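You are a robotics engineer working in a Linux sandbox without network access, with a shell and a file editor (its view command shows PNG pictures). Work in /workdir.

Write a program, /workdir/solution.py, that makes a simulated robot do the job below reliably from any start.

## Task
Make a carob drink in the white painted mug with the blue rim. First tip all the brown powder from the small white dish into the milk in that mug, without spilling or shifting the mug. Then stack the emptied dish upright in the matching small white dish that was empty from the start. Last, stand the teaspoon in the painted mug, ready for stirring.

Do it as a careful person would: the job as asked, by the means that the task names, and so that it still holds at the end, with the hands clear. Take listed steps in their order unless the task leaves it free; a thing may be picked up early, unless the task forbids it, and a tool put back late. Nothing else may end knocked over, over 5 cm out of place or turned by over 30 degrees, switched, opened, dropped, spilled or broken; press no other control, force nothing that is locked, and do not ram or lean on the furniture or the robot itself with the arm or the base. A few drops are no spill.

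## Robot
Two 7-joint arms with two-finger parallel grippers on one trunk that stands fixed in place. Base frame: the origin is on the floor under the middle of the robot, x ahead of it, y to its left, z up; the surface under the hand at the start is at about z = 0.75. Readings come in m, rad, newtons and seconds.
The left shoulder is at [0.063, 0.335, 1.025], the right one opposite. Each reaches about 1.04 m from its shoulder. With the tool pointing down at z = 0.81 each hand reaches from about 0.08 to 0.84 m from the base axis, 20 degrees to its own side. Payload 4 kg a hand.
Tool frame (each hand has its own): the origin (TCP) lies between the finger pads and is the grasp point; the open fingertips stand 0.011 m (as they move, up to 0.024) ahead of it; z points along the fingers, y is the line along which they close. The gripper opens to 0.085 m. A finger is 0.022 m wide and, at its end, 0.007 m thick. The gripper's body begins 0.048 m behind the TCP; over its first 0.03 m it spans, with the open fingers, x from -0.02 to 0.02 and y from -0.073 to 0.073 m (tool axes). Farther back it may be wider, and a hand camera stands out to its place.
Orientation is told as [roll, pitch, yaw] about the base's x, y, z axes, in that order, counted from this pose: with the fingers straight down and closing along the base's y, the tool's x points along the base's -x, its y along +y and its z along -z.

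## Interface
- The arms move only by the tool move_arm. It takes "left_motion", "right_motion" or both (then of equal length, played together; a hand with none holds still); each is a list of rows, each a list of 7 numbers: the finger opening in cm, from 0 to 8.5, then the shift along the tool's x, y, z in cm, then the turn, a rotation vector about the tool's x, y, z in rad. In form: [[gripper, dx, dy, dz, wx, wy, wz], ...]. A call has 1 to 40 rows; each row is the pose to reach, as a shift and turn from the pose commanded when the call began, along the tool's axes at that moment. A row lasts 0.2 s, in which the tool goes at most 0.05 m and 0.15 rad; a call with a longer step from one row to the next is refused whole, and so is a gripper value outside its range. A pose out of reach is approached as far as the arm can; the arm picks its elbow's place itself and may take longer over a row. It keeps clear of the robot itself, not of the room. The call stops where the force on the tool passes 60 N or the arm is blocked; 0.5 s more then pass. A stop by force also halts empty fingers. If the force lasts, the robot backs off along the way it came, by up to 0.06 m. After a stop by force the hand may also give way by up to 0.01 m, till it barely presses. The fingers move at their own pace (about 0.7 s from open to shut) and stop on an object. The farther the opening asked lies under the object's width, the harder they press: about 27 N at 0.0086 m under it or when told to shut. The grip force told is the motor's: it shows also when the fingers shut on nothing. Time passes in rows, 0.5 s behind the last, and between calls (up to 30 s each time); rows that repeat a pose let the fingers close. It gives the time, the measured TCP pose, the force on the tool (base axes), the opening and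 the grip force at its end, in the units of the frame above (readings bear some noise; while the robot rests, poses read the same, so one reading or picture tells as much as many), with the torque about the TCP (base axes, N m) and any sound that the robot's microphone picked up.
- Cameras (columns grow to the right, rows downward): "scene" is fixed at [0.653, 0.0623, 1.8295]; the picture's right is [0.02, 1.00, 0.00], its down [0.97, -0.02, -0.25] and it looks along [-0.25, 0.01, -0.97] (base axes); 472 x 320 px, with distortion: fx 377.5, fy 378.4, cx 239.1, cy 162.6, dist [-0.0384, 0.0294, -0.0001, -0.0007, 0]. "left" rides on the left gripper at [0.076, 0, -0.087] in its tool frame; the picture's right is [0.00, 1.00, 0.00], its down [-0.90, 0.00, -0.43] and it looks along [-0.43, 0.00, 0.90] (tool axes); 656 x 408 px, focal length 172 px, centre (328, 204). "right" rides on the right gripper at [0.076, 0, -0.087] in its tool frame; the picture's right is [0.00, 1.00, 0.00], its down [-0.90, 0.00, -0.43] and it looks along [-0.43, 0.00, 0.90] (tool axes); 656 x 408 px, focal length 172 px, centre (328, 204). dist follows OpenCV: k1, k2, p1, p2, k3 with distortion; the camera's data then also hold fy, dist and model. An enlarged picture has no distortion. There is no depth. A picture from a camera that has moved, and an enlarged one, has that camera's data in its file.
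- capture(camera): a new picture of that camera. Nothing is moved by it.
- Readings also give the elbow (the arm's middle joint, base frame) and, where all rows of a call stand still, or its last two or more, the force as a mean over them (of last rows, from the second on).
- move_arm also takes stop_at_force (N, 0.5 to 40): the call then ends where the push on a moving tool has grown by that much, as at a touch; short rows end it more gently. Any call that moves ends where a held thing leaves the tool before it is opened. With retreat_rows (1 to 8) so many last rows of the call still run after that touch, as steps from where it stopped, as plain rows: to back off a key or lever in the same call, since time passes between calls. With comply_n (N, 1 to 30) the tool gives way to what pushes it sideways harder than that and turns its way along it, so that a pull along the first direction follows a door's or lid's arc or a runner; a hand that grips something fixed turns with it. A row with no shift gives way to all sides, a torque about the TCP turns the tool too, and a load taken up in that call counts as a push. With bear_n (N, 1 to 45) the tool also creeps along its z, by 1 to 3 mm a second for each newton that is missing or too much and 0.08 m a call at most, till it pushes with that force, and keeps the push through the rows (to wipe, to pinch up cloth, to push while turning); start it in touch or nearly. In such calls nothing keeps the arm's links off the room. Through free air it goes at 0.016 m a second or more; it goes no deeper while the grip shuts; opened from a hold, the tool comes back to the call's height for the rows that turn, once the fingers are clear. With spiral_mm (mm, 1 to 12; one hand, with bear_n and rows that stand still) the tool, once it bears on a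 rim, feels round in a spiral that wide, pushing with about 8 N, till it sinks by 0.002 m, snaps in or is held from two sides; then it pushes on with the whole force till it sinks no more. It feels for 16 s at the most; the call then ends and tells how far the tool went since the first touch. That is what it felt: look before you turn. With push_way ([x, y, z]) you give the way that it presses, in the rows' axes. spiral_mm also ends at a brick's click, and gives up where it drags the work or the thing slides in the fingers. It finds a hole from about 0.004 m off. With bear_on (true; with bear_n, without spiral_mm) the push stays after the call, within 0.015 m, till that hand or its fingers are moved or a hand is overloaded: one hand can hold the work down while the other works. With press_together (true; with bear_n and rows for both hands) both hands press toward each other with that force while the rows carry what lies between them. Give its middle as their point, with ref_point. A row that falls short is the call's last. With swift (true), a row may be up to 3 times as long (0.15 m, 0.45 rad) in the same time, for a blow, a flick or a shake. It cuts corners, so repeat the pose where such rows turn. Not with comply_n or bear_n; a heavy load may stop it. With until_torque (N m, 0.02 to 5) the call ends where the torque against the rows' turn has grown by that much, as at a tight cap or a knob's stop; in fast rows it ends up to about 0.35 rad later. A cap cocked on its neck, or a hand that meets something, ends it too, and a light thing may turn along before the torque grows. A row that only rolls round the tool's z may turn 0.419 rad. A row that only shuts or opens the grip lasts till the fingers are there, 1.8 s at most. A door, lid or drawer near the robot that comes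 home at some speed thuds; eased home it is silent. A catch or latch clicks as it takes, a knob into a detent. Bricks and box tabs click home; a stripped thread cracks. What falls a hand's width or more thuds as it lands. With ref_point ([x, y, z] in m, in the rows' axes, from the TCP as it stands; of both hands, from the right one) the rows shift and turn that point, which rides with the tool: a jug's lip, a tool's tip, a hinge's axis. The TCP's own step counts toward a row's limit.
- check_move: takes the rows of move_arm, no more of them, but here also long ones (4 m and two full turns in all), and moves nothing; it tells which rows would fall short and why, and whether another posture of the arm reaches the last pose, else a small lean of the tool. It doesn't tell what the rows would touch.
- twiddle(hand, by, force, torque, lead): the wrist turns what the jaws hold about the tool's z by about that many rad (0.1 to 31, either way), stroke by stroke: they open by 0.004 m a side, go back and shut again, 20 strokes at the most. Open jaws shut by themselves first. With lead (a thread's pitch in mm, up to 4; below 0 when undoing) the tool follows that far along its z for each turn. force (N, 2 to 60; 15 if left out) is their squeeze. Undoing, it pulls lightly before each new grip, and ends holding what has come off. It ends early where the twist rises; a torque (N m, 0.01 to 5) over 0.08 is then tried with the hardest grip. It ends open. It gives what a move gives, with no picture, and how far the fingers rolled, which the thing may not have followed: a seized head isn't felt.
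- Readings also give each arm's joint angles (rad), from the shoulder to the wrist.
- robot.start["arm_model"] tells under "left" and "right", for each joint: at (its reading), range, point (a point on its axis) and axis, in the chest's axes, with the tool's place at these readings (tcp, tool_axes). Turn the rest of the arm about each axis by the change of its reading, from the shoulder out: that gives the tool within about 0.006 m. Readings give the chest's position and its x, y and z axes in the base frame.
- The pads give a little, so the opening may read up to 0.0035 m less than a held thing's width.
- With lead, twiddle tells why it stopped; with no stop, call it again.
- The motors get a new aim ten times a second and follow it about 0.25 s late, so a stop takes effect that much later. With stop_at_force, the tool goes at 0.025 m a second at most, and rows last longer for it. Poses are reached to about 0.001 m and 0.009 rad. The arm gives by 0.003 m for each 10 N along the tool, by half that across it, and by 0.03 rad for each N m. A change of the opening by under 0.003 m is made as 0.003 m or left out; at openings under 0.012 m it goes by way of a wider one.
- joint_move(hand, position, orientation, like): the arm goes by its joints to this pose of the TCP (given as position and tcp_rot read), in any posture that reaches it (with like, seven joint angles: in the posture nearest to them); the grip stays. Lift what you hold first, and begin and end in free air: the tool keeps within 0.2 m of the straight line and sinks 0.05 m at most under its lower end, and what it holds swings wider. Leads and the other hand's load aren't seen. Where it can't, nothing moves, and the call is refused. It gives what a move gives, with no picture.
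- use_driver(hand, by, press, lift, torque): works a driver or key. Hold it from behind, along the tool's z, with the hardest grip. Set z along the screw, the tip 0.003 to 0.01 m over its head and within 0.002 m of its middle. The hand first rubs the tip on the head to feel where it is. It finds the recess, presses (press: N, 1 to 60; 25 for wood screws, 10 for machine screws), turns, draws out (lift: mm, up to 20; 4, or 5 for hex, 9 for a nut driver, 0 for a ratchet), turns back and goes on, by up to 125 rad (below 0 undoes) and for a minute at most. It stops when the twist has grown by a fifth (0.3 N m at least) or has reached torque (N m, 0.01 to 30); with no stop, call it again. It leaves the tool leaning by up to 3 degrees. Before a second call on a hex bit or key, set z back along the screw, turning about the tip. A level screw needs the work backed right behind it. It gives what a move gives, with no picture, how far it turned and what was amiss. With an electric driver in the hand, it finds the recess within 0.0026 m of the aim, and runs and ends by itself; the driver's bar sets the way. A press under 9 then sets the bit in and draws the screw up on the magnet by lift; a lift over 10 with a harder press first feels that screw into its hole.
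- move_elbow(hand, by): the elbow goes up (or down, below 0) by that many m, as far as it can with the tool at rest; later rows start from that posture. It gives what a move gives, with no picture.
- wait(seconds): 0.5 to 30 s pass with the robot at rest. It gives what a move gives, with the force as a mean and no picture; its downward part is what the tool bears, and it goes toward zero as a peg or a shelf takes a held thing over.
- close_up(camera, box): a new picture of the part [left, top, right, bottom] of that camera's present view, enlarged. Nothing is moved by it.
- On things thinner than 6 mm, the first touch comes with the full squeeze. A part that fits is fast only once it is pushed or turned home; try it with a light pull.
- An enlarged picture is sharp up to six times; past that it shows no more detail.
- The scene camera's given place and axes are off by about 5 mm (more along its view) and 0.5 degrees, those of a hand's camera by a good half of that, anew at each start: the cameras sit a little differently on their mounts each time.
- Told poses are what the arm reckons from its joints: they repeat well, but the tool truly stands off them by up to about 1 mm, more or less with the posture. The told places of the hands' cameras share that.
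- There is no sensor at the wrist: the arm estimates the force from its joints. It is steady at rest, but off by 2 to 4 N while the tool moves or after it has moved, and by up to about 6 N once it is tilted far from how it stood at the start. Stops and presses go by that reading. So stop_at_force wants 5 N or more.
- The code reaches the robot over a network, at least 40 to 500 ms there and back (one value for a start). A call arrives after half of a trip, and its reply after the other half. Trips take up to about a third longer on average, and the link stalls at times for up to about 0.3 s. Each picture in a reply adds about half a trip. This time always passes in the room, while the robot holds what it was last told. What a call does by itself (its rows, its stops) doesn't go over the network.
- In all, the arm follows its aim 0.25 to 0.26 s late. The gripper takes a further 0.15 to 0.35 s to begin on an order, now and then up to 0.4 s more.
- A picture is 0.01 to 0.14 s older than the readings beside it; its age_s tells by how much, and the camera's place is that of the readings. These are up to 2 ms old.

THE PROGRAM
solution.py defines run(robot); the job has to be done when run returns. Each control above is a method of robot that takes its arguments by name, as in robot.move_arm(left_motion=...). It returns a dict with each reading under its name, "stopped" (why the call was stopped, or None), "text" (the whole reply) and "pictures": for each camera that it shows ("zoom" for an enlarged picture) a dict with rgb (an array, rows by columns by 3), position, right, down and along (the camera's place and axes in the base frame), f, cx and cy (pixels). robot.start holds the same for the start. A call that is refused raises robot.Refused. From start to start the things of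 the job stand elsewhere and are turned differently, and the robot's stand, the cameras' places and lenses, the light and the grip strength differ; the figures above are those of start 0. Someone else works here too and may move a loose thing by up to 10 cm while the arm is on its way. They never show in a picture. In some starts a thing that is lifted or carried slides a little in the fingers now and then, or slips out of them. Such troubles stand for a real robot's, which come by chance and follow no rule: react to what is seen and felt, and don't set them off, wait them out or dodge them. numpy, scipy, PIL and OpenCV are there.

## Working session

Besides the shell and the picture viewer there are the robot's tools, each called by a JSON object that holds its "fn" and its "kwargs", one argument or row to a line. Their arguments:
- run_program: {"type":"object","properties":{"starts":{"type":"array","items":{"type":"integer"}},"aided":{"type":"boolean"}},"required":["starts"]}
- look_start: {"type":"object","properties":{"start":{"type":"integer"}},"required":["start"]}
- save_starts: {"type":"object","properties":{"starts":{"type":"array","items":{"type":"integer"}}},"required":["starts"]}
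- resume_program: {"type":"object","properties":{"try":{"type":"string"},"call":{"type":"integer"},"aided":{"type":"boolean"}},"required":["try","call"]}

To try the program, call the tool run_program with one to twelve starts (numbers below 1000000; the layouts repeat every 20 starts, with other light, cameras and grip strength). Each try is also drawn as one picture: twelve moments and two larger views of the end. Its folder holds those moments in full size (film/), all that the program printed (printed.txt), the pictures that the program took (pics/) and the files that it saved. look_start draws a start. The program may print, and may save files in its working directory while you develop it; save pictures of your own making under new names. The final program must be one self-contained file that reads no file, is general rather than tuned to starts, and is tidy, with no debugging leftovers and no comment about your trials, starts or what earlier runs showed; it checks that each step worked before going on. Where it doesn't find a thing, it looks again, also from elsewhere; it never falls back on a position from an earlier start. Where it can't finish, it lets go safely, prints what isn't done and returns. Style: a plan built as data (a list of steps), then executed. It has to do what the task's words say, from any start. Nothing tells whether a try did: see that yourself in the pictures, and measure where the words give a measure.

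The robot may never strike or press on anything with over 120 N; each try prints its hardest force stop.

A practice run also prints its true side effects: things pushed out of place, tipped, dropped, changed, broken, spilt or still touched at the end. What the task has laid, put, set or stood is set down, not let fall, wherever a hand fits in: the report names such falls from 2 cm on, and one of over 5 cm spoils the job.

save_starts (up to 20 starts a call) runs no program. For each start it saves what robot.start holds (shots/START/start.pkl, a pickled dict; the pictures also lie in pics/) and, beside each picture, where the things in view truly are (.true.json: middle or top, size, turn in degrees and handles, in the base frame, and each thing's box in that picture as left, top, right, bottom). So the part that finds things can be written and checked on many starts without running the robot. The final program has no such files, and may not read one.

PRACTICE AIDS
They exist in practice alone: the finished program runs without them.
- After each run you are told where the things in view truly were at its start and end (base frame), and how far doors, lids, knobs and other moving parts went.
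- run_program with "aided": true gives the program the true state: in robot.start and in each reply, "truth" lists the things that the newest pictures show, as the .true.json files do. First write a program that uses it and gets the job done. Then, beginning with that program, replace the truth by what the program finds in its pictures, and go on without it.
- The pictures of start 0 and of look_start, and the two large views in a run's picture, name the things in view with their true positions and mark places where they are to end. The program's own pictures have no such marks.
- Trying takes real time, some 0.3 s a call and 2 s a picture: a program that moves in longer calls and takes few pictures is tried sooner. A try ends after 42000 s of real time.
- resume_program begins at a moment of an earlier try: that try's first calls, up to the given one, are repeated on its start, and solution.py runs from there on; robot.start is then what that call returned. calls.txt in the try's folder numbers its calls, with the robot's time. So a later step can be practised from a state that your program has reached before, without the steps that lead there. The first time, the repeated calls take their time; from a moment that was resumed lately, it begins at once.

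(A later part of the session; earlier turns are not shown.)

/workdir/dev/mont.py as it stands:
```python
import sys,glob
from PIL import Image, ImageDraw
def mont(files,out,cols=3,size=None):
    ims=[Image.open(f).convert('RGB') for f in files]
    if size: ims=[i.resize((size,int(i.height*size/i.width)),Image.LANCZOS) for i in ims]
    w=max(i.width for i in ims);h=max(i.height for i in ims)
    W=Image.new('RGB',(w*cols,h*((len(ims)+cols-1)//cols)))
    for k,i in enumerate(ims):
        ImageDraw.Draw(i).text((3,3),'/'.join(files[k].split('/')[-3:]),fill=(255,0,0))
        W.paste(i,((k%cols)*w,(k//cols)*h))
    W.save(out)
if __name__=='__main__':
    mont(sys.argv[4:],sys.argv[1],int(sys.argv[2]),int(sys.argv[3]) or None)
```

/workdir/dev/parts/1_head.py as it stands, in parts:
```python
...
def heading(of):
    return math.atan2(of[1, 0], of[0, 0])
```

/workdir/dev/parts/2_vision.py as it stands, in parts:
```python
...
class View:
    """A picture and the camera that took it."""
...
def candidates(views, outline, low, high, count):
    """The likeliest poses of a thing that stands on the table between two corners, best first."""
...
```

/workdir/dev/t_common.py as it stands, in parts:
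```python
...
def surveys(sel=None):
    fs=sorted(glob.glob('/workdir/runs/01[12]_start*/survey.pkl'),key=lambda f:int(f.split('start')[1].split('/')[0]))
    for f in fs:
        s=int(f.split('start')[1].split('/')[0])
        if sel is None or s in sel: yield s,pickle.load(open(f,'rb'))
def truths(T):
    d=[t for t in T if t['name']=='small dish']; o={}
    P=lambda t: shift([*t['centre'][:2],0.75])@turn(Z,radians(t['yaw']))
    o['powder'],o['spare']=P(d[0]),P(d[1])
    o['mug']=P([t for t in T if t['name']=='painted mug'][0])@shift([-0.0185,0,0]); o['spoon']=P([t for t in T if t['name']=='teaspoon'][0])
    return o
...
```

```bash
cd /workdir; cat dev/parts/1_head.py; cat dev/parts/2_vision.py
```

```text
"""Make a carob drink: tip the powder into the mug, stack the dishes, stand the spoon in the mug.

The job is the list PLAN at the end of this file. Things are found by fitting their outlines to
the pictures; hand poses are chosen by playing the arm's motion through against a height map.
Lengths are in metres, angles in radians, and poses are 4 x 4 matrices.
"""
import itertools
import math
from dataclasses import dataclass, field, replace
from math import pi, radians

import cv2
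import numpy as np
from scipy import ndimage
from scipy.spatial.transform import Rotation

TABLE_Z = 0.75
WORK_AREA = (np.array([0.22, -0.66]), np.array([1.10, 0.66]))

DISH_RADIUS, DISH_FOOT_RADIUS, DISH_HEIGHT = 0.0425, 0.038, 0.026
DISH_FLARE = radians(10)
NESTED_HEIGHT = 0.021  # foot of the upper dish over the foot of the lower one
MUG_RADIUS, MUG_INNER_RADIUS, MUG_HEIGHT, MUG_FLOOR = 0.0405, 0.036, 0.103, 0.006
# The spoon as it lies, from the handle's end to the tip: place along it, half width, height.
SPOON_PROFILE = np.array([
    (-70, 0, 2), (-69, 2.8, 2), (-66, 4.3, 1.5), (-55, 4.2, 1.2), (-45, 4.1, 1.8), (-35, 3.8, 3.5),
    (-20, 3.2, 7), (0, 2.3, 11), (13, 1.8, 13), (20, 2, 13), (24, 3.5, 11.5), (27, 7.8, 10),
    (31, 10.8, 9.5), (38, 13.4, 9.5), (46, 14.3, 9.5), (54, 13.2, 9.5), (62, 10.2, 9.5),
    (68, 5.4, 9.5), (70, 0, 9.5)]) / 1000

FINGER_TIP, FINGER_HALF_WIDTH = 0.024, 0.011
CAMERA_PLACE = np.array([0.076, 0.0, -0.087])
CAMERA_AXES = np.array([[0, 1, 0], [-0.9022, 0, -0.4313], [-0.4313, 0, 0.9022]])
X, Y, Z = np.eye(3)


# ---------------------------------------------------------------------------- geometry

def pose(rotation=np.eye(3), place=(0, 0, 0)):
    """One pose, or a stack of them."""
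    rotation, place = np.asarray(rotation), np.asarray(place)
    result = np.zeros(np.broadcast_shapes(rotation.shape[:-2], place.shape[:-1]) + (4, 4))
    result[..., :3, :3], result[..., :3, 3], result[..., 3, 3] = rotation, place, 1
    return result


def turn(axis, angle):
    return pose(Rotation.from_rotvec(np.multiply.outer(angle, axis)).as_matrix())


def shift(by):
    return pose(place=by)


def apply(poses, points):
    """The points (n x 3) as each of the poses places them."""
    return points @ np.swapaxes(poses[..., :3, :3], -1, -2) + poses[..., None, :3, 3]


def pinned(orientation, point, place):
    """The pose of this orientation that brings its own `point` to `place`."""
    return shift(place) @ orientation @ shift(-np.asarray(point))


def difference(start, end):
    """Shift and rotation vector from one pose to another, in base axes."""
    rotation = end[..., :3, :3] @ np.swapaxes(start[..., :3, :3], -1, -2)
    return end[..., :3, 3] - start[..., :3, 3], Rotation.from_matrix(rotation).as_rotvec()


def apart(start, end):
    """Distance and angle between poses."""
    return tuple(np.linalg.norm(part, axis=-1) for part in difference(start, end))


def between(start, end, share):
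    by, about = difference(start, end)
    return pose(Rotation.from_rotvec(about * share).as_matrix() @ start[..., :3, :3],
                start[..., :3, 3] + by * share)


def unit(vectors):
    return vectors / np.maximum(np.linalg.norm(vectors, axis=-1, keepdims=True), 1e-12)


def circle(radius, height, count=48):
    angle = np.arange(count) * 2 * pi / count
    return np.column_stack([radius * np.cos(angle), radius * np.sin(angle), np.full(count, height)])


def grid(low, high, cell, z):
    """Points of a level grid, indexed by x and then by y."""
    x, y = (np.arange(a, b + cell / 2, cell) for a, b in zip(low, high))
    return np.stack(np.broadcast_arrays(x[:, None], y[None, :], z), axis=-1)


def heading(of):
    return math.atan2(of[1, 0], of[0, 0])


# ---------------------------------------------------------------------------- seeing

class View:
    """A picture and the camera that took it."""

    def __init__(self, picture):
        self.eye = np.array(picture["position"], float)
        self.axes = np.array([picture["right"], picture["down"], picture["along"]], float)
        self.focal = np.array([picture["f"], picture.get("fy", picture["f"])])
        self.centre = np.array([picture["cx"], picture["cy"]]) - 0.5
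        self.distortion = picture.get("dist")
        self.log = np.log(np.asarray(picture["rgb"], np.float32) + 16)
        self.size = np.array(self.log.shape[1::-1])
        self.clear = np.ones(self.log.shape[:2], np.float32)  # 0 where the robot is in the way

    def moved(self, by):
        """Move the camera by a transform of the base frame."""
        self.eye, self.axes = by[:3, :3] @ self.eye + by[:3, 3], self.axes @ by[:3, :3].T
        return self

    def project(self, points):
        local = (points - self.eye) @ self.axes.T
        flat = local[..., :2] / np.maximum(local[..., 2:], 1e-3)
        if self.distortion is not None:
            square = np.minimum((flat ** 2).sum(-1, keepdims=True), 1.5)
            flat = flat * (1 + self.distortion[0] * square + self.distortion[1] * square ** 2)
        return flat * self.focal + self.centre

    def scale(self, point):
        """Pixels per metre at a point."""
        return self.focal[0] / max((point - self.eye) @ self.axes[2], 0.03)

    def sample(self, image, points, border=cv2.BORDER_CONSTANT):
        """The values that an image of this view has where it shows the points."""
        pixels = np.clip(self.project(points), -9, 9999).astype(np.float32)
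        values = cv2.remap(image, pixels.reshape(-1, *pixels.shape[-2:]), None, cv2.INTER_LINEAR,
                           borderMode=border)
        return values.reshape(points.shape[:-1] + image.shape[2:])

    def hide_polygon(self, corners):
        cv2.fillPoly(self.clear, [self.project(corners).round().astype(np.int32)], 0)

    def hide_spheres(self, centres, radii):
        for centre, radius in zip(centres, radii):
            if (centre - self.eye) @ self.axes[2] > radius:
                ray = unit(centre - self.eye)
                side = unit(np.cross(ray, self.axes[0]))
                self.hide_polygon(centre + circle(radius, 0, 16) @ [side, np.cross(ray, side), ray])

    def tint(self, near):
        """Redness (below 0: blueness) and greenness of each pixel against the table near a place."""
        red, green, blue = cv2.split(cv2.GaussianBlur(self.log, (0, 0), 0.8))
        tint = np.dstack([red - blue, green - (red + blue) / 2])
        around = near + np.vstack([circle(radius, 0) for radius in (0.05, 0.06, 0.075)])
        around = around[self.sample(self.clear, around) > 0.99]
        return tint - np.median(self.sample(tint, around) if len(around) else tint.reshape(-1, 2), axis=0)


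def edge_field(log_image, blur, faint):
    """Direction of the edge at each pixel as a doubled angle; its length runs to 1 for a clear edge."""
    mixed = cv2.GaussianBlur(cv2.transform(log_image, np.float32([[.3, .5, .2], [.4, 0, -.4]])), (0, 0), blur)
    across, down = (cv2.Scharr(mixed, cv2.CV_32F, *order, scale=blur / 32) for order in ((1, 0), (0, 1)))
    aa, dd, ad = (across ** 2).sum(-1), (down ** 2).sum(-1), (across * down).sum(-1)
    return np.dstack([aa - dd, 2 * ad]) / (aa + dd + faint ** 2)[..., None]


@dataclass
class Outline:
    """The edge of a thing, as one side of a thin tube that runs through the points."""
    points: np.ndarray
    tangents: np.ndarray
    tube: np.ndarray
    headings: tuple = (0.0,)

    def match(self, view, edges, poses):
        """For each pose, how well each point of the outline lies on an edge."""
        points = apply(poses, self.points)
        tangents = self.tangents @ np.swapaxes(poses[..., :3, :3], -1, -2)
        points = points + unit(np.cross(points - view.eye, tangents)) * self.tube[:, None]
        u, v = np.moveaxis(unit(view.project(points + 1e-4 * tangents) - view.project(points)), -1, 0)
        found = view.sample(edges, points)
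        return found[..., 0] * (v * v - u * u) - found[..., 1] * 2 * u * v


def rim_outline(radius, height, wall):
    """The outer edge of a round rim and, with fewer points, its inner edge."""
    points = np.vstack([circle(radius - wall / 2, height - wall / 2, count) for count in (72, 24)])
    return Outline(points, unit(np.cross(Z, points)), np.repeat([wall / 2, -wall / 2], [72, 24]))


def spoon_outline():
    corners = np.vstack([SPOON_PROFILE * [1, -1, 1], SPOON_PROFILE[-2::-1]])
    length = np.r_[0, np.cumsum(np.linalg.norm(np.diff(corners, axis=0), axis=1))]
    along = np.linspace(0, length[-1], 80, endpoint=False)
    points = np.column_stack([np.interp(along, length, values) for values in corners.T])
    tangents = unit(np.roll(points, -1, axis=0) - np.roll(points, 1, axis=0))
    return Outline(points, tangents, np.zeros(len(points)), tuple(np.radians(np.arange(0, 360, 4))))


def pads_outline():
    """The edges of the open finger pads that the hand's camera sees against the table."""
    lines = [((10.2, 43.5, 9.7), (10.2, 49, 9.7)), ((11, 50, 6), (11, 50, -3)),
             ((6, 42.5, 11), (-6, 42.5, 11)), ((-11, 42.5, 5), (-11, 42.5, -20))]
    ends = np.array([np.multiply(line, (1, side, 1)) for line in lines for side in (1, -1)]) / 1000
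    points = np.vstack([np.linspace(first, last, 8) for first, last in ends])
    return Outline(points, np.repeat(unit(ends[:, 1] - ends[:, 0]), 8, axis=0), np.zeros(len(points)))


DISH_RIM = rim_outline(DISH_RADIUS, DISH_HEIGHT, 0.004)
MUG_RIM = rim_outline(MUG_RADIUS, MUG_HEIGHT, 0.003)
SPOON_EDGE = spoon_outline()
PAD_EDGES = pads_outline()


@dataclass
class Fit:
    pose: np.ndarray
    score: float  # mean match of the part in view
    seen: float  # share of the outline in view


def fit(view, outline, guess, play, faint=0.008, pull=0.01):
    """Fit an outline to a view. `play` is how far the guess may be off along and about its own axes."""
    random = np.random.default_rng(0)
    play = np.asarray(play, float)
    scale = view.scale(apply(guess, outline.points).mean(0))

    def poses(tries):
        return guess @ pose(Rotation.from_rotvec(tries[:, 3:] * play[3:]).as_matrix(), tries[:, :3] * play[:3])

    tries = np.vstack([np.zeros(6), random.normal(size=(1500, 6))])
    for blur in (0.0012, 0.0006, 0.0003):
        edges = edge_field(view.log, max(blur * scale, 0.9), faint) * view.clear[..., None]
        for _ in range(7):
            merit = outline.match(view, edges, poses(tries)).mean(1) - pull * (tries ** 2 * (play > 0)).sum(1)
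            best = tries[np.argsort(-merit)[:30]]
            first, second, third = best[random.integers(len(best), size=(3, 300))]
            tries = np.vstack([best, first + 0.6 * (second - third) + 0.02 * random.normal(size=first.shape)])
    result = poses(best[:1])
    seen = view.sample(view.clear, apply(result, outline.points)).mean()
    return Fit(result[0], outline.match(view, edges, result).mean() / max(seen, 0.05), seen)


def candidates(views, outline, low, high, count):
    """The likeliest poses of a thing that stands on the table between two corners, best first."""
    cell, level, margin = 0.002, 0.004, 38
    places = grid(low, high, cell, TABLE_Z)
    rows, columns = places.shape[:2]
    points, tangents = outline.points[::2], outline.tangents[::2]
    points = points + np.cross(tangents, Z) * outline.tube[::2, None]
    levels = np.round(points[:, 2] / level)
    layers = []
    for view in views:
        layers.append({})
        for index in set(levels):
            plane = grid(low - margin * cell, high + (margin + 1) * cell, cell,
                         TABLE_Z + points[levels == index, 2].mean())
            smooth = cv2.GaussianBlur(view.log, (0, 0), max(0.3, 0.3 * cell * view.scale(plane.mean((0, 1)))))
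            edges = edge_field(view.sample(smooth, plane, cv2.BORDER_REPLICATE), 0.7, 0.012)
            layers[-1][index] = cv2.split(edges * view.sample(view.clear, plane)[..., None])
    best, best_heading = np.zeros((2, rows, columns), np.float32)
    for angle in outline.headings:
        offsets = np.round(apply(turn(Z, angle), points)[:, :2] / cell).astype(int) + margin
        doubled = 2 * (np.arctan2(tangents[:, 1], tangents[:, 0]) + angle)
        total = np.zeros_like(best)
        for layer in layers:
            score = np.zeros_like(best)
            for (row, column), index, direction in zip(offsets, levels, doubled):
                for part, weight in zip(layer[index], (math.cos(direction), -math.sin(direction))):
                    cv2.scaleAdd(part[row:row + rows, column:column + columns], weight, score, score)
            # The cameras disagree by some millimetres, so each one's peaks are widened.
            score = np.maximum(score / len(points), 0) ** 2
            total += score + 4 * cv2.dilate(score, np.ones((7, 7), np.uint8))
        best_heading[total > best] = angle
        best = np.maximum(best, total)
    found = []
    while len(found) < count and best.max() > 0.1:
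        row, column = np.unravel_index(best.argmax(), best.shape)
        found.append(shift(places[row, column]) @ turn(Z, float(best_heading[row, column])))
        cv2.circle(best, (int(column), int(row)), 20, 0, -1)
    return found
```

```bash
cd /workdir; cat dev/t_common.py; cat dev/t_cal2.py; cat dev/base.py; cat dev/kin_test.py; cat dev/collect.py
```

```text
import glob,pickle,sys,time
for f in sorted(glob.glob('/workdir/dev/parts/*.py')): exec(compile(open(f).read(),f,'exec'))
from PIL import Image
np.set_printoptions(precision=4,suppress=True,linewidth=200)
def surveys(sel=None):
    fs=sorted(glob.glob('/workdir/runs/01[12]_start*/survey.pkl'),key=lambda f:int(f.split('start')[1].split('/')[0]))
    for f in fs:
        s=int(f.split('start')[1].split('/')[0])
        if sel is None or s in sel: yield s,pickle.load(open(f,'rb'))
def truths(T):
    d=[t for t in T if t['name']=='small dish']; o={}
    P=lambda t: shift([*t['centre'][:2],0.75])@turn(Z,radians(t['yaw']))
    o['powder'],o['spare']=P(d[0]),P(d[1])
    o['mug']=P([t for t in T if t['name']=='painted mug'][0])@shift([-0.0185,0,0]); o['spoon']=P([t for t in T if t['name']=='teaspoon'][0])
    return o
def tool_of(v):
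    R=v.axes.T@CAMERA_AXES; R=Rotation.from_matrix(R).as_matrix()
    return pose(R,v.eye-R@CAMERA_PLACE)
exec(open('/workdir/dev/t_common.py').read())
from scipy.optimize import least_squares
C=[]
for s in range(20):
    st=pickle.load(open(f'shots/{s}/start.pkl','rb'))
    for h in ['left','right']:
        v=View(st['pictures'][h]); Tt=pose(Rotation.from_euler('xyz',st[h+'_tcp_rot']).as_matrix()@np.diag([-1,1,-1.]),st[h+'_position'])
        C.append([*(Tt[:3,:3].T@(v.eye-Tt[:3,3])),*(v.axes@Tt[:3,:3])[2]])
print(np.mean(C,0)*1000,np.std(C,0)*1000)
A=pose(CAMERA_AXES.T)
def model(g):
    hw,yi,yo,tip,c,ln=g
    lines=[((hw-.2*c,yi+1,tip-.35*c),(hw-.2*c,yo-1,tip-.35*c)),((hw,yo,tip-5),(hw,yo,tip-34)),((5,yi,tip),(-5,yi,tip)),((-hw,yi,tip-6),(-hw,yi,tip-31)),((hw,yi+2.5,tip-ln),(hw,yo-1,tip-ln))]
    ends=np.array([np.multiply(l,(1,s,1)) for l in lines for s in (1,-1)])/1000
    return np.vstack([np.linspace(a,b,8) for a,b in ends]),np.repeat(unit(ends[:,1]-ends[:,0]),8,0)
data=[]
for s,d in surveys():
    for h in ['left','right']:
        v=View(d[h+'_fingers0']); T=tool_of(v)
        O=Outline(apply(np.linalg.inv(A),PAD_EDGES.points),PAD_EDGES.tangents@A[:3,:3],PAD_EDGES.tube)
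        f=fit(v,O,T@A,[.0025,.0025,.0025,0,0,.006],faint=0.15,pull=0.001); E=np.linalg.inv(T@A)@f.pose
        data.append([v,T,np.r_[E[:3,3]*1000,0,0,0],cv2.GaussianBlur(d[h+'_fingers0']['rgb'].mean(2).astype(np.float32),(0,0),0.8)])
g=np.array([11,42.5,49.5,11,4,37.5])
def PP(T,x): return T@A@pose(Rotation.from_rotvec(x[3:]/1000).as_matrix(),x[:3]/1000)@np.linalg.inv(A)
for win in [6,3,2]:
    obs=[]
    for v,T,x,im in data:
        P,t=model(g); M=PP(T,x); u=v.project(apply(M,P)); tt=unit(v.project(apply(M,P+1e-4*t))-u); n=tt[:,::-1]*[1,-1]
        o=np.arange(-win,win+.01,.1); S=lambda k: ndimage.map_coordinates(im,np.moveaxis((u[:,None]+(o[None,:,None]+k)*n[:,None])[...,::-1],-1,0),order=3)
        G=abs(S(.5)-S(-.5)); k=G.argmax(1); obs.append((u+o[k,None]*n,n,(G.max(1)>4)&(k>0)&(k<len(o)-1)&(u[:,0]>4)&(u[:,0]<650)))
    def res(z):
        P,_=model(z[:6]); xs=z[6:].reshape(-1,6)
        return np.concatenate([((v.project(apply(PP(T,x),P))-u)*n).sum(1)*w for (v,T,_,_),x,(u,n,w) in zip(data,xs,obs)]+[(xs/[2,2,3,5,5,5]).ravel()*.3])
    r=least_squares(res,np.r_[g,np.concatenate([d[2] for d in data])],loss='soft_l1',f_scale=.4,max_nfev=25); g=r.x[:6]; xs=r.x[6:].reshape(-1,6)
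    for d,x in zip(data,xs): d[2]=x
    print(g,np.sqrt((r.fun**2).mean()),xs.mean(0),xs.std(0))
import math, pickle
import numpy as np
import cv2
from scipy.spatial.transform import Rotation as Rot
R0 = np.diag([-1.0, 1.0, -1.0])
def rpy2R(rpy): return Rot.from_euler('xyz', rpy).as_matrix() @ R0
def R2rpy(R): return Rot.from_matrix(R @ R0.T).as_euler('xyz')
class Arm:
    def __init__(s, robot, name):
        s.robot, s.name = robot, name
        st = robot.start
        s.p = np.array(st[name+'_position']); s.R = rpy2R(st[name+'_tcp_rot']); s.g = min(8.5, st[name+'_grip_width']*100)
    def go(s, p, R=None, g=None, step=0.045, turn=0.13, hold=0, **kw):
        p = np.array(p, float); R = s.R if R is None else R
        if g is not None: s.g = g
        d = s.R.T @ (p - s.p); w = Rot.from_matrix(s.R.T @ R).as_rotvec()
        n = max(1, math.ceil(np.linalg.norm(d)/step), math.ceil(np.linalg.norm(w)/turn))
        rows = [[s.g, *(d*100*k/n), *(w*k/n)] for k in range(1, n+1)]
        rows += [rows[-1]]*hold
        r = s.robot.move_arm(**{s.name+'_motion': [[float(x) for x in q] for q in rows]}, **kw)
        s.p, s.R = p, R
        extra=[l for l in r['text'].split('\n') if not l.startswith(('left_','right_','time_s','chest','left joints','right joints'))]
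        if extra: print('EXTRA',extra)
        if r['stopped'] or np.linalg.norm(p-r[s.name+'_position'])>0.006:
            s.p = np.array(r[s.name+'_position']); s.R = rpy2R(r[s.name+'_tcp_rot'])
        print(s.name, 'goal', p.round(4), 'at', r[s.name+'_position'], r[s.name+'_joint angles'], 'F', r[s.name+'_force'], 'w', r[s.name+'_grip_width'], r['stopped'])
        return r
def Rx(a): return Rot.from_euler('x',a).as_matrix()
def Ry(a): return Rot.from_euler('y',a).as_matrix()
def Rz(a): return Rot.from_euler('z',a).as_matrix()
def pose(R=np.eye(3),p=(0,0,0)):
    T=np.eye(4); T[:3,:3]=R; T[:3,3]=p; return T
def proj(c,P):
    d=np.asarray(P,float)-c['position']; z=d@c['along']; x=d@c['right']/z; y=d@c['down']/z
    return np.stack([c['cx']+c['f']*x,c['cy']+c.get('fy',c['f'])*y],-1)
def goT(A,T,**kw): return A.go(T[:3,3].copy(),T[:3,:3].copy(),**kw)
def path(A,Ts,**kw):
    rows=[[A.g,*(A.R.T@(T[:3,3]-A.p)*100),*Rot.from_matrix(A.R.T@T[:3,:3]).as_rotvec()] for T in Ts]
    r=A.robot.move_arm(**{A.name+'_motion':[[float(x) for x in q] for q in rows]},**kw)
    A.p,A.R=Ts[-1][:3,3].copy(),Ts[-1][:3,:3].copy()
    print(A.name,'goal',A.p.round(4),'at',r[A.name+'_position'],r[A.name+'_joint angles'],'F',r[A.name+'_force'],'w',r[A.name+'_grip_width'],r['stopped'])
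    return r
def zoom_scene(robot,P,half=0.09):
    c=robot.start['pictures']['scene']; u,v=proj(c,P); h=half*c['f']/np.linalg.norm(np.array(P)-c['position'])
    return robot.close_up(camera='scene',box=[int(u-h*1.47),int(v-h),int(u+h*1.47),int(v+h)])
def zoom_hand(robot,A,P,half=0.07):
    C=A.p+A.R@np.array([0.076,0,-0.087]); c=dict(position=C,right=A.R@[0,1,0],down=A.R@[-.9022,0,-.4313],along=A.R@[-.4313,0,.9022],f=172,cx=328,cy=204)
    u,v=proj(c,P); h=half*172/((np.array(P)-C)@c['along'])
    return robot.close_up(camera=A.name,box=[max(0,int(u-h*1.6)),max(0,int(v-h)),min(656,int(u+h*1.6)),min(408,int(v+h))])
def show(r,names=('small dish','painted mug','teaspoon')):
    print('   truth',[(t['name'],t['centre'],t['yaw'],t['tilt'],t['foot_top_z']) for t in r['truth'] if t['name'] in names])
rad=math.radians
def dish_grip(s,a=rad(45),f=rad(10),h=0.0105):
    R=Rx(-s*f)@Ry(-a)@Rz(math.pi)@R0
    rout=0.0425-(0.025-h)*math.tan(f)
    return pose(R,np.array([0,s*(rout-0.0033),h])-R@np.array([-0.011,0,0.024]))
def dish_points():
    a=np.linspace(0,2*np.pi,90,endpoint=False)
    return np.array([[r*np.cos(t),r*np.sin(t),z] for z,r in zip(np.linspace(0,.026,9),np.linspace(.0375,.0425,9)) for t in a])
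def pour_pose(mug,psi,phi,th,off=0.008,gap=0.007):
    Rw=Rz(psi)@Ry(th)@Rz(-phi); lip=Rz(phi)@np.array([0.0395,0,0.026])
    P=(dish_points()-lip)@Rw.T-off*Rz(psi)[:,0]
    r=np.hypot(P[:,0],P[:,1]); dr=np.maximum(0.036-r,0)
    need=np.where(dr<gap,np.sqrt(np.maximum(gap**2-dr**2,0))-P[:,2],-1).max()
    return pose(Rw,mug+[0,0,max(need,0.0)]-off*Rz(psi)[:,0]-Rw@lip)
import re,pickle,numpy as np,ast
from scipy.spatial.transform import Rotation as Rot
def fk(m,q):
    R=np.eye(3);t=np.array([0,0,1.0247]);P=[];A=[]
    for i in range(7):
        a=np.array(m['axis'][i]);p=np.array(m['point'][i]);P.append(R@p+t);A.append(R@a)
        Ri=Rot.from_rotvec(a*(q[i]-m['at'][i])).as_matrix(); t=t+R@(p-Ri@p);R=R@Ri
    return R@np.array(m['tcp'])+t,R@np.array(m['tool_axes']).T,np.array(P),np.array(A)
def track(m,q,p1,R1,k=0,W=np.ones(7)):
    p0,R0,_,_=fk(m,q);w=Rot.from_matrix(R1@R0.T).as_rotvec();n=int(max(np.linalg.norm(p1-p0)/0.01,np.linalg.norm(w)/0.03))+2
    for s in list(np.linspace(0,1,n))+[1,1]:
        p,R,P,A=fk(m,q);e=np.r_[p0+s*(p1-p0)-p,Rot.from_matrix(Rot.from_rotvec(w*s).as_matrix()@R0@R.T).as_rotvec()]
        J=np.c_[np.cross(A,p-P),A].T
        q=q+W*(J.T@np.linalg.solve((J*W)@J.T+1e-4*np.eye(6),e))
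    return q
for st,runs,h in [(0,['003_start0','005_start0','006_start0'],'left'),(13,['008_start13'],'right')]:
    m=pickle.load(open(f'shots/{st}/start.pkl','rb'))['arm_model'][h]
    Q=[np.array(m['at'])]
    for r in runs:
        for l in open(f'runs/{r}/printed.txt'):
            if l.startswith(h):
                for g in re.findall(r'\[[^\]]*\]',l):
                    if g.count(',')==6: Q.append(np.array(ast.literal_eval(g)))
    qq=Q[0]
    for a,b in zip(Q,Q[1:]):
        p,R,P,_=fk(m,b); q=track(m,a,p,R); qq=track(m,qq,p,R)
        if abs(a-b).max()>0.08: print(b,'step err',abs(q-b).max().round(2),'accum',abs(qq-b).max().round(2),np.linalg.norm(fk(m,qq)[2][3]-P[3]).round(3))
import math, pickle
import numpy as np
import cv2
from scipy.spatial.transform import Rotation as Rot
R0 = np.diag([-1.0, 1.0, -1.0])
def rpy2R(rpy): return Rot.from_euler('xyz', rpy).as_matrix() @ R0
def R2rpy(R): return Rot.from_matrix(R @ R0.T).as_euler('xyz')
class Arm:
    def __init__(s, robot, name):
        s.robot, s.name = robot, name
        st = robot.start
        s.p = np.array(st[name+'_position']); s.R = rpy2R(st[name+'_tcp_rot']); s.g = min(8.5, st[name+'_grip_width']*100)
    def go(s, p, R=None, g=None, step=0.045, turn=0.13, hold=0, **kw):
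        p = np.array(p, float); R = s.R if R is None else R
        if g is not None: s.g = g
        d = s.R.T @ (p - s.p); w = Rot.from_matrix(s.R.T @ R).as_rotvec()
        n = max(1, math.ceil(np.linalg.norm(d)/step), math.ceil(np.linalg.norm(w)/turn))
        rows = [[s.g, *(d*100*k/n), *(w*k/n)] for k in range(1, n+1)]
        rows += [rows[-1]]*hold
        r = s.robot.move_arm(**{s.name+'_motion': [[float(x) for x in q] for q in rows]}, **kw)
        s.p, s.R = p, R
        extra=[l for l in r['text'].split('\n') if not l.startswith(('left_','right_','time_s','chest','left joints','right joints'))]
        if extra: print('EXTRA',extra)
        if r['stopped'] or np.linalg.norm(p-r[s.name+'_position'])>0.006:
            s.p = np.array(r[s.name+'_position']); s.R = rpy2R(r[s.name+'_tcp_rot'])
        print(s.name, 'goal', p.round(4), 'at', r[s.name+'_position'], r[s.name+'_joint angles'], 'F', r[s.name+'_force'], 'w', r[s.name+'_grip_width'], r['stopped'])
        return r
def Rx(a): return Rot.from_euler('x',a).as_matrix()
def Ry(a): return Rot.from_euler('y',a).as_matrix()
def Rz(a): return Rot.from_euler('z',a).as_matrix()
def pose(R=np.eye(3),p=(0,0,0)):
    T=np.eye(4); T[:3,:3]=R; T[:3,3]=p; return T
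def proj(c,P):
    d=np.asarray(P,float)-c['position']; z=d@c['along']; x=d@c['right']/z; y=d@c['down']/z
    return np.stack([c['cx']+c['f']*x,c['cy']+c.get('fy',c['f'])*y],-1)
def goT(A,T,**kw): return A.go(T[:3,3].copy(),T[:3,:3].copy(),**kw)
def path(A,Ts,**kw):
    rows=[[A.g,*(A.R.T@(T[:3,3]-A.p)*100),*Rot.from_matrix(A.R.T@T[:3,:3]).as_rotvec()] for T in Ts]
    r=A.robot.move_arm(**{A.name+'_motion':[[float(x) for x in q] for q in rows]},**kw)
    A.p,A.R=Ts[-1][:3,3].copy(),Ts[-1][:3,:3].copy()
    print(A.name,'goal',A.p.round(4),'at',r[A.name+'_position'],r[A.name+'_joint angles'],'F',r[A.name+'_force'],'w',r[A.name+'_grip_width'],r['stopped'])
    return r
def zoom_scene(robot,P,half=0.09):
    c=robot.start['pictures']['scene']; u,v=proj(c,P); h=half*c['f']/np.linalg.norm(np.array(P)-c['position'])
    return robot.close_up(camera='scene',box=[int(u-h*1.47),int(v-h),int(u+h*1.47),int(v+h)])
def zoom_hand(robot,A,P,half=0.07):
    C=A.p+A.R@np.array([0.076,0,-0.087]); c=dict(position=C,right=A.R@[0,1,0],down=A.R@[-.9022,0,-.4313],along=A.R@[-.4313,0,.9022],f=172,cx=328,cy=204)
    u,v=proj(c,P); h=half*172/((np.array(P)-C)@c['along'])
    return robot.close_up(camera=A.name,box=[max(0,int(u-h*1.6)),max(0,int(v-h)),min(656,int(u+h*1.6)),min(408,int(v+h))])
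def show(r,names=('small dish','painted mug','teaspoon')):
    print('   truth',[(t['name'],t['centre'],t['yaw'],t['tilt'],t['foot_top_z']) for t in r['truth'] if t['name'] in names])
rad=math.radians
def dish_grip(s,a=rad(45),f=rad(10),h=0.0105):
    R=Rx(-s*f)@Ry(-a)@Rz(math.pi)@R0
    rout=0.0425-(0.025-h)*math.tan(f)
    return pose(R,np.array([0,s*(rout-0.0033),h])-R@np.array([-0.011,0,0.024]))
def dish_points():
    a=np.linspace(0,2*np.pi,90,endpoint=False)
    return np.array([[r*np.cos(t),r*np.sin(t),z] for z,r in zip(np.linspace(0,.026,9),np.linspace(.0375,.0425,9)) for t in a])
def pour_pose(mug,psi,phi,th,off=0.008,gap=0.007):
    Rw=Rz(psi)@Ry(th)@Rz(-phi); lip=Rz(phi)@np.array([0.0395,0,0.026])
    P=(dish_points()-lip)@Rw.T-off*Rz(psi)[:,0]
    r=np.hypot(P[:,0],P[:,1]); dr=np.maximum(0.036-r,0)
    need=np.where(dr<gap,np.sqrt(np.maximum(gap**2-dr**2,0))-P[:,2],-1).max()
    return pose(Rw,mug+[0,0,max(need,0.0)]-off*Rz(psi)[:,0]-Rw@lip)
def run(robot):
    L = Arm(robot,'left'); Rr = Arm(robot,'right'); out={}; truth={}
    def keep(name,r):
        out[name]=list(r['pictures'].values())[0]
        for t in r['truth']: truth[(t['name'],tuple(t['centre']))]=t
    for h in ['left','right']: keep(h+'_fingers0',robot.close_up(camera=h,box=[228,190,428,314]))
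    import io,contextlib
    with contextlib.redirect_stdout(io.StringIO()):
        for A,s in [(L,1),(Rr,-1)]:
            r=A.go([0.38,0.42*s,1.10],Rz(-s*rad(30))@Ry(-rad(48))@Rz(np.pi)@R0)
    out['state']={k:v for k,v in r.items() if k not in('pictures','truth')}; out['arm_model']=robot.start['arm_model']
    keep('scene',robot.capture(camera='scene'))
    for h in ['left','right']:
        keep(h,robot.capture(camera=h)); keep(h+'_wide',robot.close_up(camera=h,box=[128,10,528,259])); keep(h+'_fingers',robot.close_up(camera=h,box=[228,190,428,314]))
    for i,(u,v) in enumerate([(0,0),(212,0),(0,144),(212,144)]):
        keep(f'tile{i}',robot.close_up(camera='scene',box=[u,v,u+260,v+176]))
    for i,t in enumerate([t for t in truth.values() if t['name'] in('small dish','painted mug','teaspoon')]):
        try: keep(f'near{i}',zoom_scene(robot,t['centre'],0.1))
        except robot.Refused as e: print('refused',e)
    out['truth']=list(truth.values())
    pickle.dump(out,open('survey.pkl','wb'))
```

```bash
cd /workdir; ls runs | head -50; ls runs/012_start13/pics; cat > /tmp/m.py <<'E'
exec(open('/workdir/dev/t_common.py').read())
for s,d in surveys([13]):
    ims=[d['scene']['rgb'],d['left_wide']['rgb'],d['right_wide']['rgb'],d['left']['rgb']]
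    W=656;H=408
    out=np.zeros((2*H,2*W,3),np.uint8)
    for i,im in enumerate(ims):
        out[(i//2)*H:(i//2)*H+im.shape[0],(i%2)*W:(i%2)*W+im.shape[1]]=im
    Image.fromarray(out).save('/workdir/pics/s13_survey.png')
    for t in d['truth']: print(t['name'],t['centre'],t.get('size'),t['yaw'],t['foot_top_z'])
    print({k:v for k,v in d['scene'].items() if k!='rgb'})
    print(d['arm_model'])
E
python3 /tmp/m.py
```

```text
002_start0
003_start0
004_start0
005_start0
006_start0
007_start0
008_start13
009_start13
010_start11
010_start15
011_start0
011_start1
011_start2
011_start3
011_start4
011_start5
011_start6
011_start7
011_start8
011_start9
012_start10
012_start11
012_start12
012_start13
012_start14
012_start15
012_start16
012_start17
012_start18
012_start19
000_left.json
000_left.png
000_right.json
000_right.png
000_scene.json
000_scene.png
001_zoom.json
001_zoom.png
002_zoom.json
002_zoom.png
006_scene.json
006_scene.png
007_left.json
007_left.png
008_zoom.json
008_zoom.png
009_zoom.json
009_zoom.png
010_right.json
010_right.png
011_zoom.json
011_zoom.png
012_zoom.json
012_zoom.png
013_zoom.json
013_zoom.png
014_zoom.json
014_zoom.png
015_zoom.json
015_zoom.png
016_zoom.json
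016_zoom.png
017_zoom.json
017_zoom.png
018_zoom.json
018_zoom.png
019_zoom.json
019_zoom.png
020_zoom.json
020_zoom.png
small dish [0.687, 0.103, 0.763] [0.085, 0.085, 0.026] 51.0 [0.75, 0.776]
painted mug [0.528, 0.117, 0.801] [0.118, 0.081, 0.103] 66.0 [0.75, 0.853]
small dish [0.816, 0.172, 0.763] [0.085, 0.085, 0.026] -93.0 [0.75, 0.776]
teaspoon [0.614, -0.25, 0.757] [0.14, 0.029, 0.014] 106.0 [0.75, 0.764]
{'position': array([ 0.7147, -0.2556,  1.8203]), 'right': array([0.8689, 0.495 , 0.    ]), 'down': array([ 0.4658, -0.8176, -0.3384]), 'along': array([-0.1675,  0.294 , -0.941 ]), 'f': 312.1, 'cx': 239.1, 'cy': 162.6, 'fy': 312.9, 'dist': array([-0.0384,  0.0294, -0.0001, -0.0007,  0.    ]), 'model': 'radial', 'age_s': 0.104}
{'left': {'at': [0.47665, 0.05393, -0.07662, 1.33971, 0.00436, 1.74812, 2.58937], 'range': [[-3.05433, 3.05433], [-2.19911, 2.19911], [-3.05433, 3.05433], [0.03491, 2.53073], [-3.05433, 3.05433], [-2.04204, 2.04204], [-3.05433, 3.05433]], 'point': [[0.06, 0.33, -0.1284], [0.0625, 0.3348, 0.0], [0.0755, 0.3352, 0.2101], [0.0822, 0.3246, 0.4202], [0.2535, 0.2115, 0.457], [0.3422, 0.1567, 0.4756], [0.3421, 0.1565, 0.3082]], 'axis': [[0.0, 0.0, -1.0], [0.4588, 0.8885, 0.0], [0.0479, -0.0247, 0.9985], [0.5253, 0.8509, -0.0041], [0.838, -0.5165, 0.1763], [0.5247, 0.8513, 0.0001], [0.0, 0.0001, -1.0]], 'slides': [False, False, False, False, False, False, False], 'tcp': [0.3421, 0.1566, 0.1661], 'tool_axes': [[-1.0, 0.0001, 0.0], [0.0001, 1.0, 0.0001], [0.0, 0.0001, -1.0]]}, 'right': {'at': [0.0754, 0.3166, -0.57456, 1.27653, 0.16877, 1.5975, 2.51903], 'range': [[-3.05433, 3.05433], [-2.19911, 2.19911], [-3.05433, 3.05433], [0.03491, 2.53073], [-3.05433, 3.05433], [-2.04204, 2.04204], [-3.05433, 3.05433]], 'point': [[0.06, -0.33, -0.1284], [0.0604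, -0.3354, 0.0], [0.1262, -0.3368, 0.1999], [0.1879, -0.3268, 0.4009], [0.3534, -0.2002, 0.4073], [0.4394, -0.1383, 0.41], [0.439, -0.138, 0.2426]], 'axis': [[0.0, 0.0, 1.0], [-0.0754, 0.9972, 0.0], [-0.3105, -0.0235, -0.9503], [-0.5782, 0.7981, 0.1692], [-0.8121, -0.583, -0.0255], [-0.5832, 0.8123, 0.0014], [0.0018, -0.0004, 1.0]], 'slides': [False, False, False, False, False, False, False], 'tcp': [0.4387, -0.138, 0.1005], 'tool_axes': [[-1.0, -0.0001, 0.0018], [-0.0001, 1.0, 0.0004], [-0.0018, 0.0004, -1.0]]}}
```

View /workdir/pics/s13_survey.png

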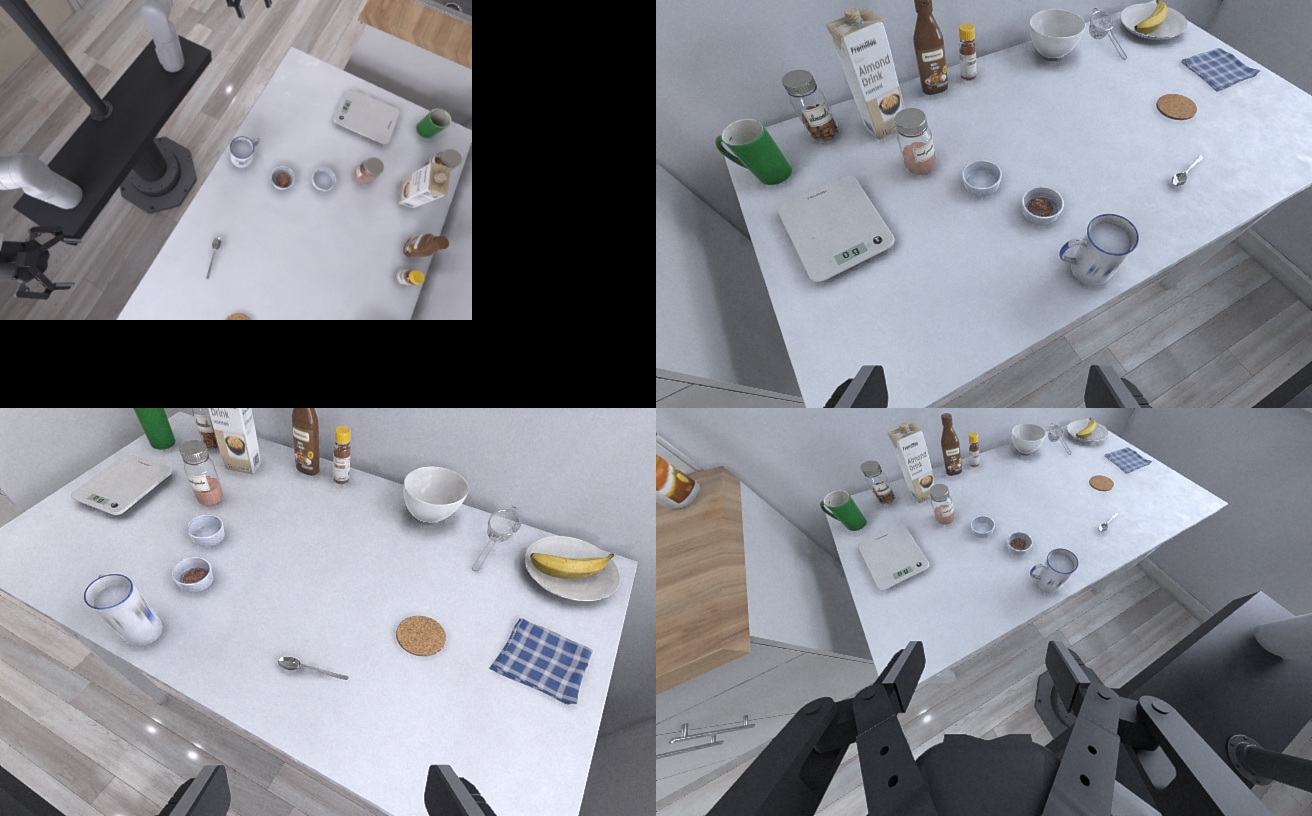

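```bash
cd /workdir; python3 - <<'E'
p='dev/parts/1_head.py'; s=open(p).read()
s=s.replace("CAMERA_PLACE = np.array([0.076, 0.0, -0.087])","CAMERA_PLACE = np.array([0.0763, 0.0, -0.086])")
s=s.replace("[[0, 1, 0], [-0.9022, 0, -0.4313], [-0.4313, 0, 0.9022]]","[[0, 1, 0], [-0.9028, 0, -0.43], [-0.43, 0, 0.9028]]")
open(p,'w').write(s)
E
timeout 500 python3 dev/t_cal2.py
```

```text
[  76.307     0.0031  -86.0523 -429.9863    0.21    902.8429] [0.2784 0.2493 0.3133 0.9884 1.3016 0.469 ]
[10.8801 42.3966 48.9735 12.0257  5.2523 37.213 ] 0.4880663569560407 [ 0.0503 -0.1002 -0.2649 -1.6713 -0.0264 -0.1969] [2.0073 1.8523 3.1123 3.2424 3.424  3.2551]
[10.9182 42.4084 48.9354 12.0557  5.4046 37.2859] 0.179134602975649 [ 0.0506 -0.1063 -0.2709 -2.0031 -0.0877 -0.1767] [2.0086 1.8518 3.1078 3.1257 3.5441 3.2364]
[10.9209 42.4075 48.9297 12.0543  5.4153 37.2896] 0.176525992147907 [ 0.0516 -0.11   -0.275  -2.0086 -0.1255 -0.1672] [2.0089 1.8516 3.1075 3.1212 3.5449 3.254 ]
```

```bash
cd /workdir; cat > dev/t_cand.py <<'E'
exec(open('/workdir/dev/t_common.py').read())
for s,d in surveys():
    T=truths(d['truth'])
    views=[View(d[k]) for k in ('scene','left_wide','right_wide')]
    line=f'{s:2d} '
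    for O,names,n in [(DISH_RIM,['powder','spare'],5),(MUG_RIM,['mug'],3),(SPOON_EDGE,['spoon'],3)]:
        t=time.time(); C=candidates(views,O,*WORK_AREA,n); t=time.time()-t
        for nm in names:
            e=[np.linalg.norm(c[:2,3]-T[nm][:2,3]) for c in C]; k=int(np.argmin(e))
            line+=f'| {nm} #{k} {e[k]*1000:.0f}mm '
            if nm=='spoon': line+=f'{math.degrees((heading(C[k])-heading(T[nm])+pi)%(2*pi)-pi):.0f}deg '
        line+=f'({t:.1f}s)'
    print(line)
E
timeout 550 python3 dev/t_cand.py
```

```text
 0 | powder #0 4mm | spare #1 2mm (0.2s)| mug #0 4mm (0.2s)| spoon #0 3mm 0deg (2.1s)
 1 | powder #1 7mm | spare #0 5mm (0.3s)| mug #0 5mm (0.3s)| spoon #0 3mm 0deg (2.5s)
 2 | powder #0 6mm | spare #1 6mm (0.3s)| mug #0 5mm (0.3s)| spoon #0 4mm -1deg (2.7s)
 3 | powder #0 4mm | spare #1 3mm (0.3s)| mug #0 4mm (0.3s)| spoon #0 4mm -1deg (2.5s)
 4 | powder #1 6mm | spare #0 5mm (0.4s)| mug #0 9mm (0.4s)| spoon #0 10mm -1deg (2.1s)
 5 | powder #0 4mm | spare #1 3mm (0.3s)| mug #0 3mm (0.2s)| spoon #0 2mm -0deg (2.6s)
 6 | powder #0 4mm | spare #1 4mm (0.2s)| mug #0 2mm (0.3s)| spoon #0 4mm -0deg (2.6s)
 7 | powder #0 6mm | spare #1 5mm (0.3s)| mug #0 2mm (0.3s)| spoon #0 2mm -1deg (2.4s)
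 8 | powder #0 8mm | spare #1 10mm (0.4s)| mug #0 3mm (0.3s)| spoon #0 1mm -2deg (2.7s)
 9 | powder #0 7mm | spare #1 2mm (0.3s)| mug #0 3mm (0.3s)| spoon #1 2mm -1deg (2.6s)
10 | powder #0 4mm | spare #1 1mm (0.3s)| mug #0 6mm (0.3s)| spoon #0 5mm 3deg (2.5s)
11 | powder #0 5mm | spare #1 6mm (0.2s)| mug #0 6mm (0.2s)| spoon #0 4mm 0deg (2.4s)
12 | powder #0 3mm | spare #1 7mm (0.3s)| mug #0 1mm (0.3s)| spoon #0 3mm 0deg (3.1s)
13 | powder #0 1mm | spare #1 2mm (0.3s)| mug #0 2mm (0.3s)| spoon #0 4mm -2deg (2.7s)
14 | powder #0 3mm | spare #1 1mm (0.2s)| mug #0 6mm (0.3s)| spoon #0 2mm 3deg (2.5s)
15 | powder #0 9mm | spare #1 16mm (0.3s)| mug #0 9mm (0.3s)| spoon #0 8mm -1deg (2.6s)
16 | powder #1 3mm | spare #0 6mm (0.3s)| mug #0 6mm (0.2s)| spoon #0 0mm 1deg (2.3s)
17 | powder #1 5mm | spare #0 5mm (0.3s)| mug #0 5mm (0.3s)| spoon #0 10mm 1deg (2.6s)
18 | powder #0 5mm | spare #1 5mm (0.3s)| mug #0 9mm (0.3s)| spoon #0 7mm -0deg (2.5s)
19 | powder #0 4mm | spare #1 9mm (0.3s)| mug #0 6mm (0.3s)| spoon #0 2mm -2deg (2.9s)
```

```bash
cd /workdir; ls runs/009_start13/pics runs/009_start13/film runs/008_start13/pics; cat runs/009_start13/printed.txt | cut -c1-250; cat runs/009_start13/calls.txt | cut -c1-150
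```

```text
runs/008_start13/pics:
000_left.json
000_left.png
000_right.json
000_right.png
000_scene.json
000_scene.png
002_right.json
002_right.png
006_zoom.json
006_zoom.png
009_zoom.json
009_zoom.png
024_right.json
024_right.png
027_right.json
027_right.png
035_zoom.json
035_zoom.png
036_right.json
036_right.png
040_zoom.json
040_zoom.png
041_right.json
041_right.png
043_zoom.json
043_zoom.png
045_zoom.json
045_zoom.png
046_right.json
046_right.png

runs/009_start13/film:
00_0s.png
01_6s.png
02_6s.png
03_11s.png
04_18s.png
05_25s.png
06_25s.png
07_36s.png
08_42s.png
09_48s.png
10_48s.png
11_48s.png

runs/009_start13/pics:
017_right.json
017_right.png
024_zoom.json
024_zoom.png
025_right.json
025_right.png
029_zoom.json
029_zoom.png
030_right.json
030_right.png
032_zoom.json
032_zoom.png
034_zoom.json
034_zoom.png
035_right.json
035_right.png
right goal [ 0.6285 -0.3004  0.8253] at [0.6286, -0.3006, 0.8254] [-0.346, 0.956, -0.661, 1.279, 0.438, 1.091, 1.548] F [-2.9, 1.1, 0.4] w 0.0244 None
right goal [ 0.6285 -0.3004  0.7803] at [0.6278, -0.2997, 0.78] [-0.335, 1.018, -0.634, 1.309, 0.466, 1.002, 1.539] F [-1.9, -0.5, -0.2] w 0.0244 None
EXTRA ["stopped in row 11 (right hand): the force on the tool changed by as much as was asked; the commanded pose now lies on the row's line, as far along as the tool got"]
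right goal [ 0.6285 -0.3004  0.7693] at [0.6291, -0.2998, 0.7751] [-0.332, 1.026, -0.63, 1.307, 0.469, 0.995, 1.538] F [-1.3, 1.1, 2.1] w 0.0244 stopped in row 11 (right hand): the force on the tool changed by as much as was asked; the commanded pose
time_s: 18.0
left_position: [0.3421, 0.1564, 1.1909]
left_tcp_rot: [0.0, 0.0, 0.0]
left_force: [-0.7, -0.1, -0.2]
left_moment: [-0.08, -0.14, 0.07]
left_grip_width: 0.0852
left_gripper_force: 0.1
left
right goal [ 0.6291 -0.2998  0.7754] at [0.6291, -0.2998, 0.7751] [-0.332, 1.026, -0.63, 1.309, 0.469, 0.993, 1.538] F [-1.3, 1.1, 1.5] w 0.0244 None
right goal [ 0.6291 -0.2998  0.7754] at [0.6292, -0.2998, 0.7754] [-0.332, 1.026, -0.63, 1.309, 0.469, 0.995, 1.538] F [-1.2, 1.0, 2.7] w 0.0092 None
right goal [ 0.6285 -0.3004  0.8253] at [0.6281, -0.3002, 0.8252] [-0.337, 0.956, -0.654, 1.274, 0.436, 1.098, 1.55] F [-2.1, 0.4, -1.1] w 0.0092 None
   truth [('teaspoon', [0.613, -0.25, 0.807], 107.0, 0, [0.799, 0.814])]
left goal [0.55 0.3  1.  ] at [0.5503, 0.3004, 0.9996] [0.213, 0.473, 0.246, 1.4, -0.115, 1.286, 1.679] F [0.1, 1.4, -1.6] w 0.0852 None
left goal [0.55 0.3  0.93] at [0.5504, 0.3001, 0.9299] [-0.503, 0.976, -0.065, 1.368, -0.895, 1.632, 2.456] F [-1.0, 3.2, 0.2] w 0.0852 None
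right goal [ 0.6285 -0.3004  1.0253] at [0.6283, -0.3002, 1.0259] [-0.298, 0.778, -0.705, 0.918, 0.333, 1.587, 1.609] F [-0.7, 1.4, 0.7] w 0.0092 None
right goal [0.5249 0.1045 1.0032] at [0.5243, 0.1049, 1.0019] [0.197, 0.682, -0.744, 2.169, 2.925, 0.874, 0.555] F [-2.8, 2.1, 0.3] w 0.0092 None
   truth [('teaspoon', [0.531, 0.112, 0.948], -133.0, 80, [0.878, 1.018])]
right goal [0.5218 0.1015 0.9022] at [0.5211, 0.1014, 0.9004] [0.257, 0.895, -0.665, 2.18, 2.983, 1.0, 0.583] F [-0.4, 0.8, 1.1] w 0.0092 None
EXTRA ["stopped in row 15 (right hand): the force on the tool changed by as much as was asked; the commanded pose now lies on the row's line, as far along as the tool got"]
right goal [0.5218 0.1015 0.8672] at [0.5228, 0.102, 0.8777] [0.269, 0.967, -0.644, 2.176, 3.025, 1.066, 0.583] F [-3.5, 0.6, 1.5] w 0.0092 stopped in row 15 (right hand): the force on the tool changed by as much as was asked; the commanded pose now 
[0.52182989 0.10145393 0.87223416]
   truth [('painted mug', [0.528, 0.117, 0.801], 66.0, 0, [0.75, 0.853]), ('teaspoon', [0.525, 0.105, 0.824], -133.0, 74, [0.755, 0.893])]
right goal [0.5228 0.102  0.8777] at [0.5217, 0.1014, 0.8778] [0.267, 0.96, -0.646, 2.176, 3.016, 1.052, 0.583] F [-3.9, 0.6, 1.9] w 0.03 None
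   truth [('painted mug', [0.528, 0.117, 0.801], 66.0, 0, [0.75, 0.853]), ('teaspoon', [0.531, 0.112, 0.819], -133.0, 64, [0.753, 0.886])]
right goal [0.4836 0.063  0.901 ] at [0.4831, 0.062, 0.9019] [0.227, 0.874, -0.674, 2.354, 3.009, 1.141, 0.553] F [-1.9, 1.1, -0.4] w 0.03 None
   truth [('painted mug', [0.528, 0.117, 0.801], 66.0, 0, [0.75, 0.853]), ('teaspoon', [0.531, 0.112, 0.819], -133.0, 64, [0.753, 0.886])]
1 2.6 s move_arm
2 2.8 s capture
3 5.8 s move_arm
4 6.8 s move_arm
5 7.0 s close_up
6 10.8 s move_arm
7 14.1 s move_arm
8 15.1 s move_arm
9 18.0 s move_arm
10 19.1 s move_arm
11 20.4 s move_arm
12 22.0 s move_arm
13 22.2 s capture
14 25.5 s move_arm
15 28.1 s move_arm
16 30.0 s move_arm
17 35.9 s move_arm
18 36.0 s close_up
19 36.3 s capture
20 38.7 s move_arm
21 42.5 s move_arm
22 42.7 s close_up
23 42.9 s capture
24 45.1 s move_arm
25 45.3 s close_up
26 47.1 s move_arm
27 47.2 s close_up
28 47.5 s capture
```

```bash
cd /workdir; R=runs/009_start13; python3 dev/mont.py pics/m_hand.png 3 560 $R/pics/024_zoom.png $R/pics/025_right.png $R/pics/029_zoom.png $R/pics/030_right.png $R/pics/034_zoom.png $R/pics/035_right.png $R/pics/017_right.png $R/film/08_42s.png $R/film/04_18s.png
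```

```text
(no output)
```

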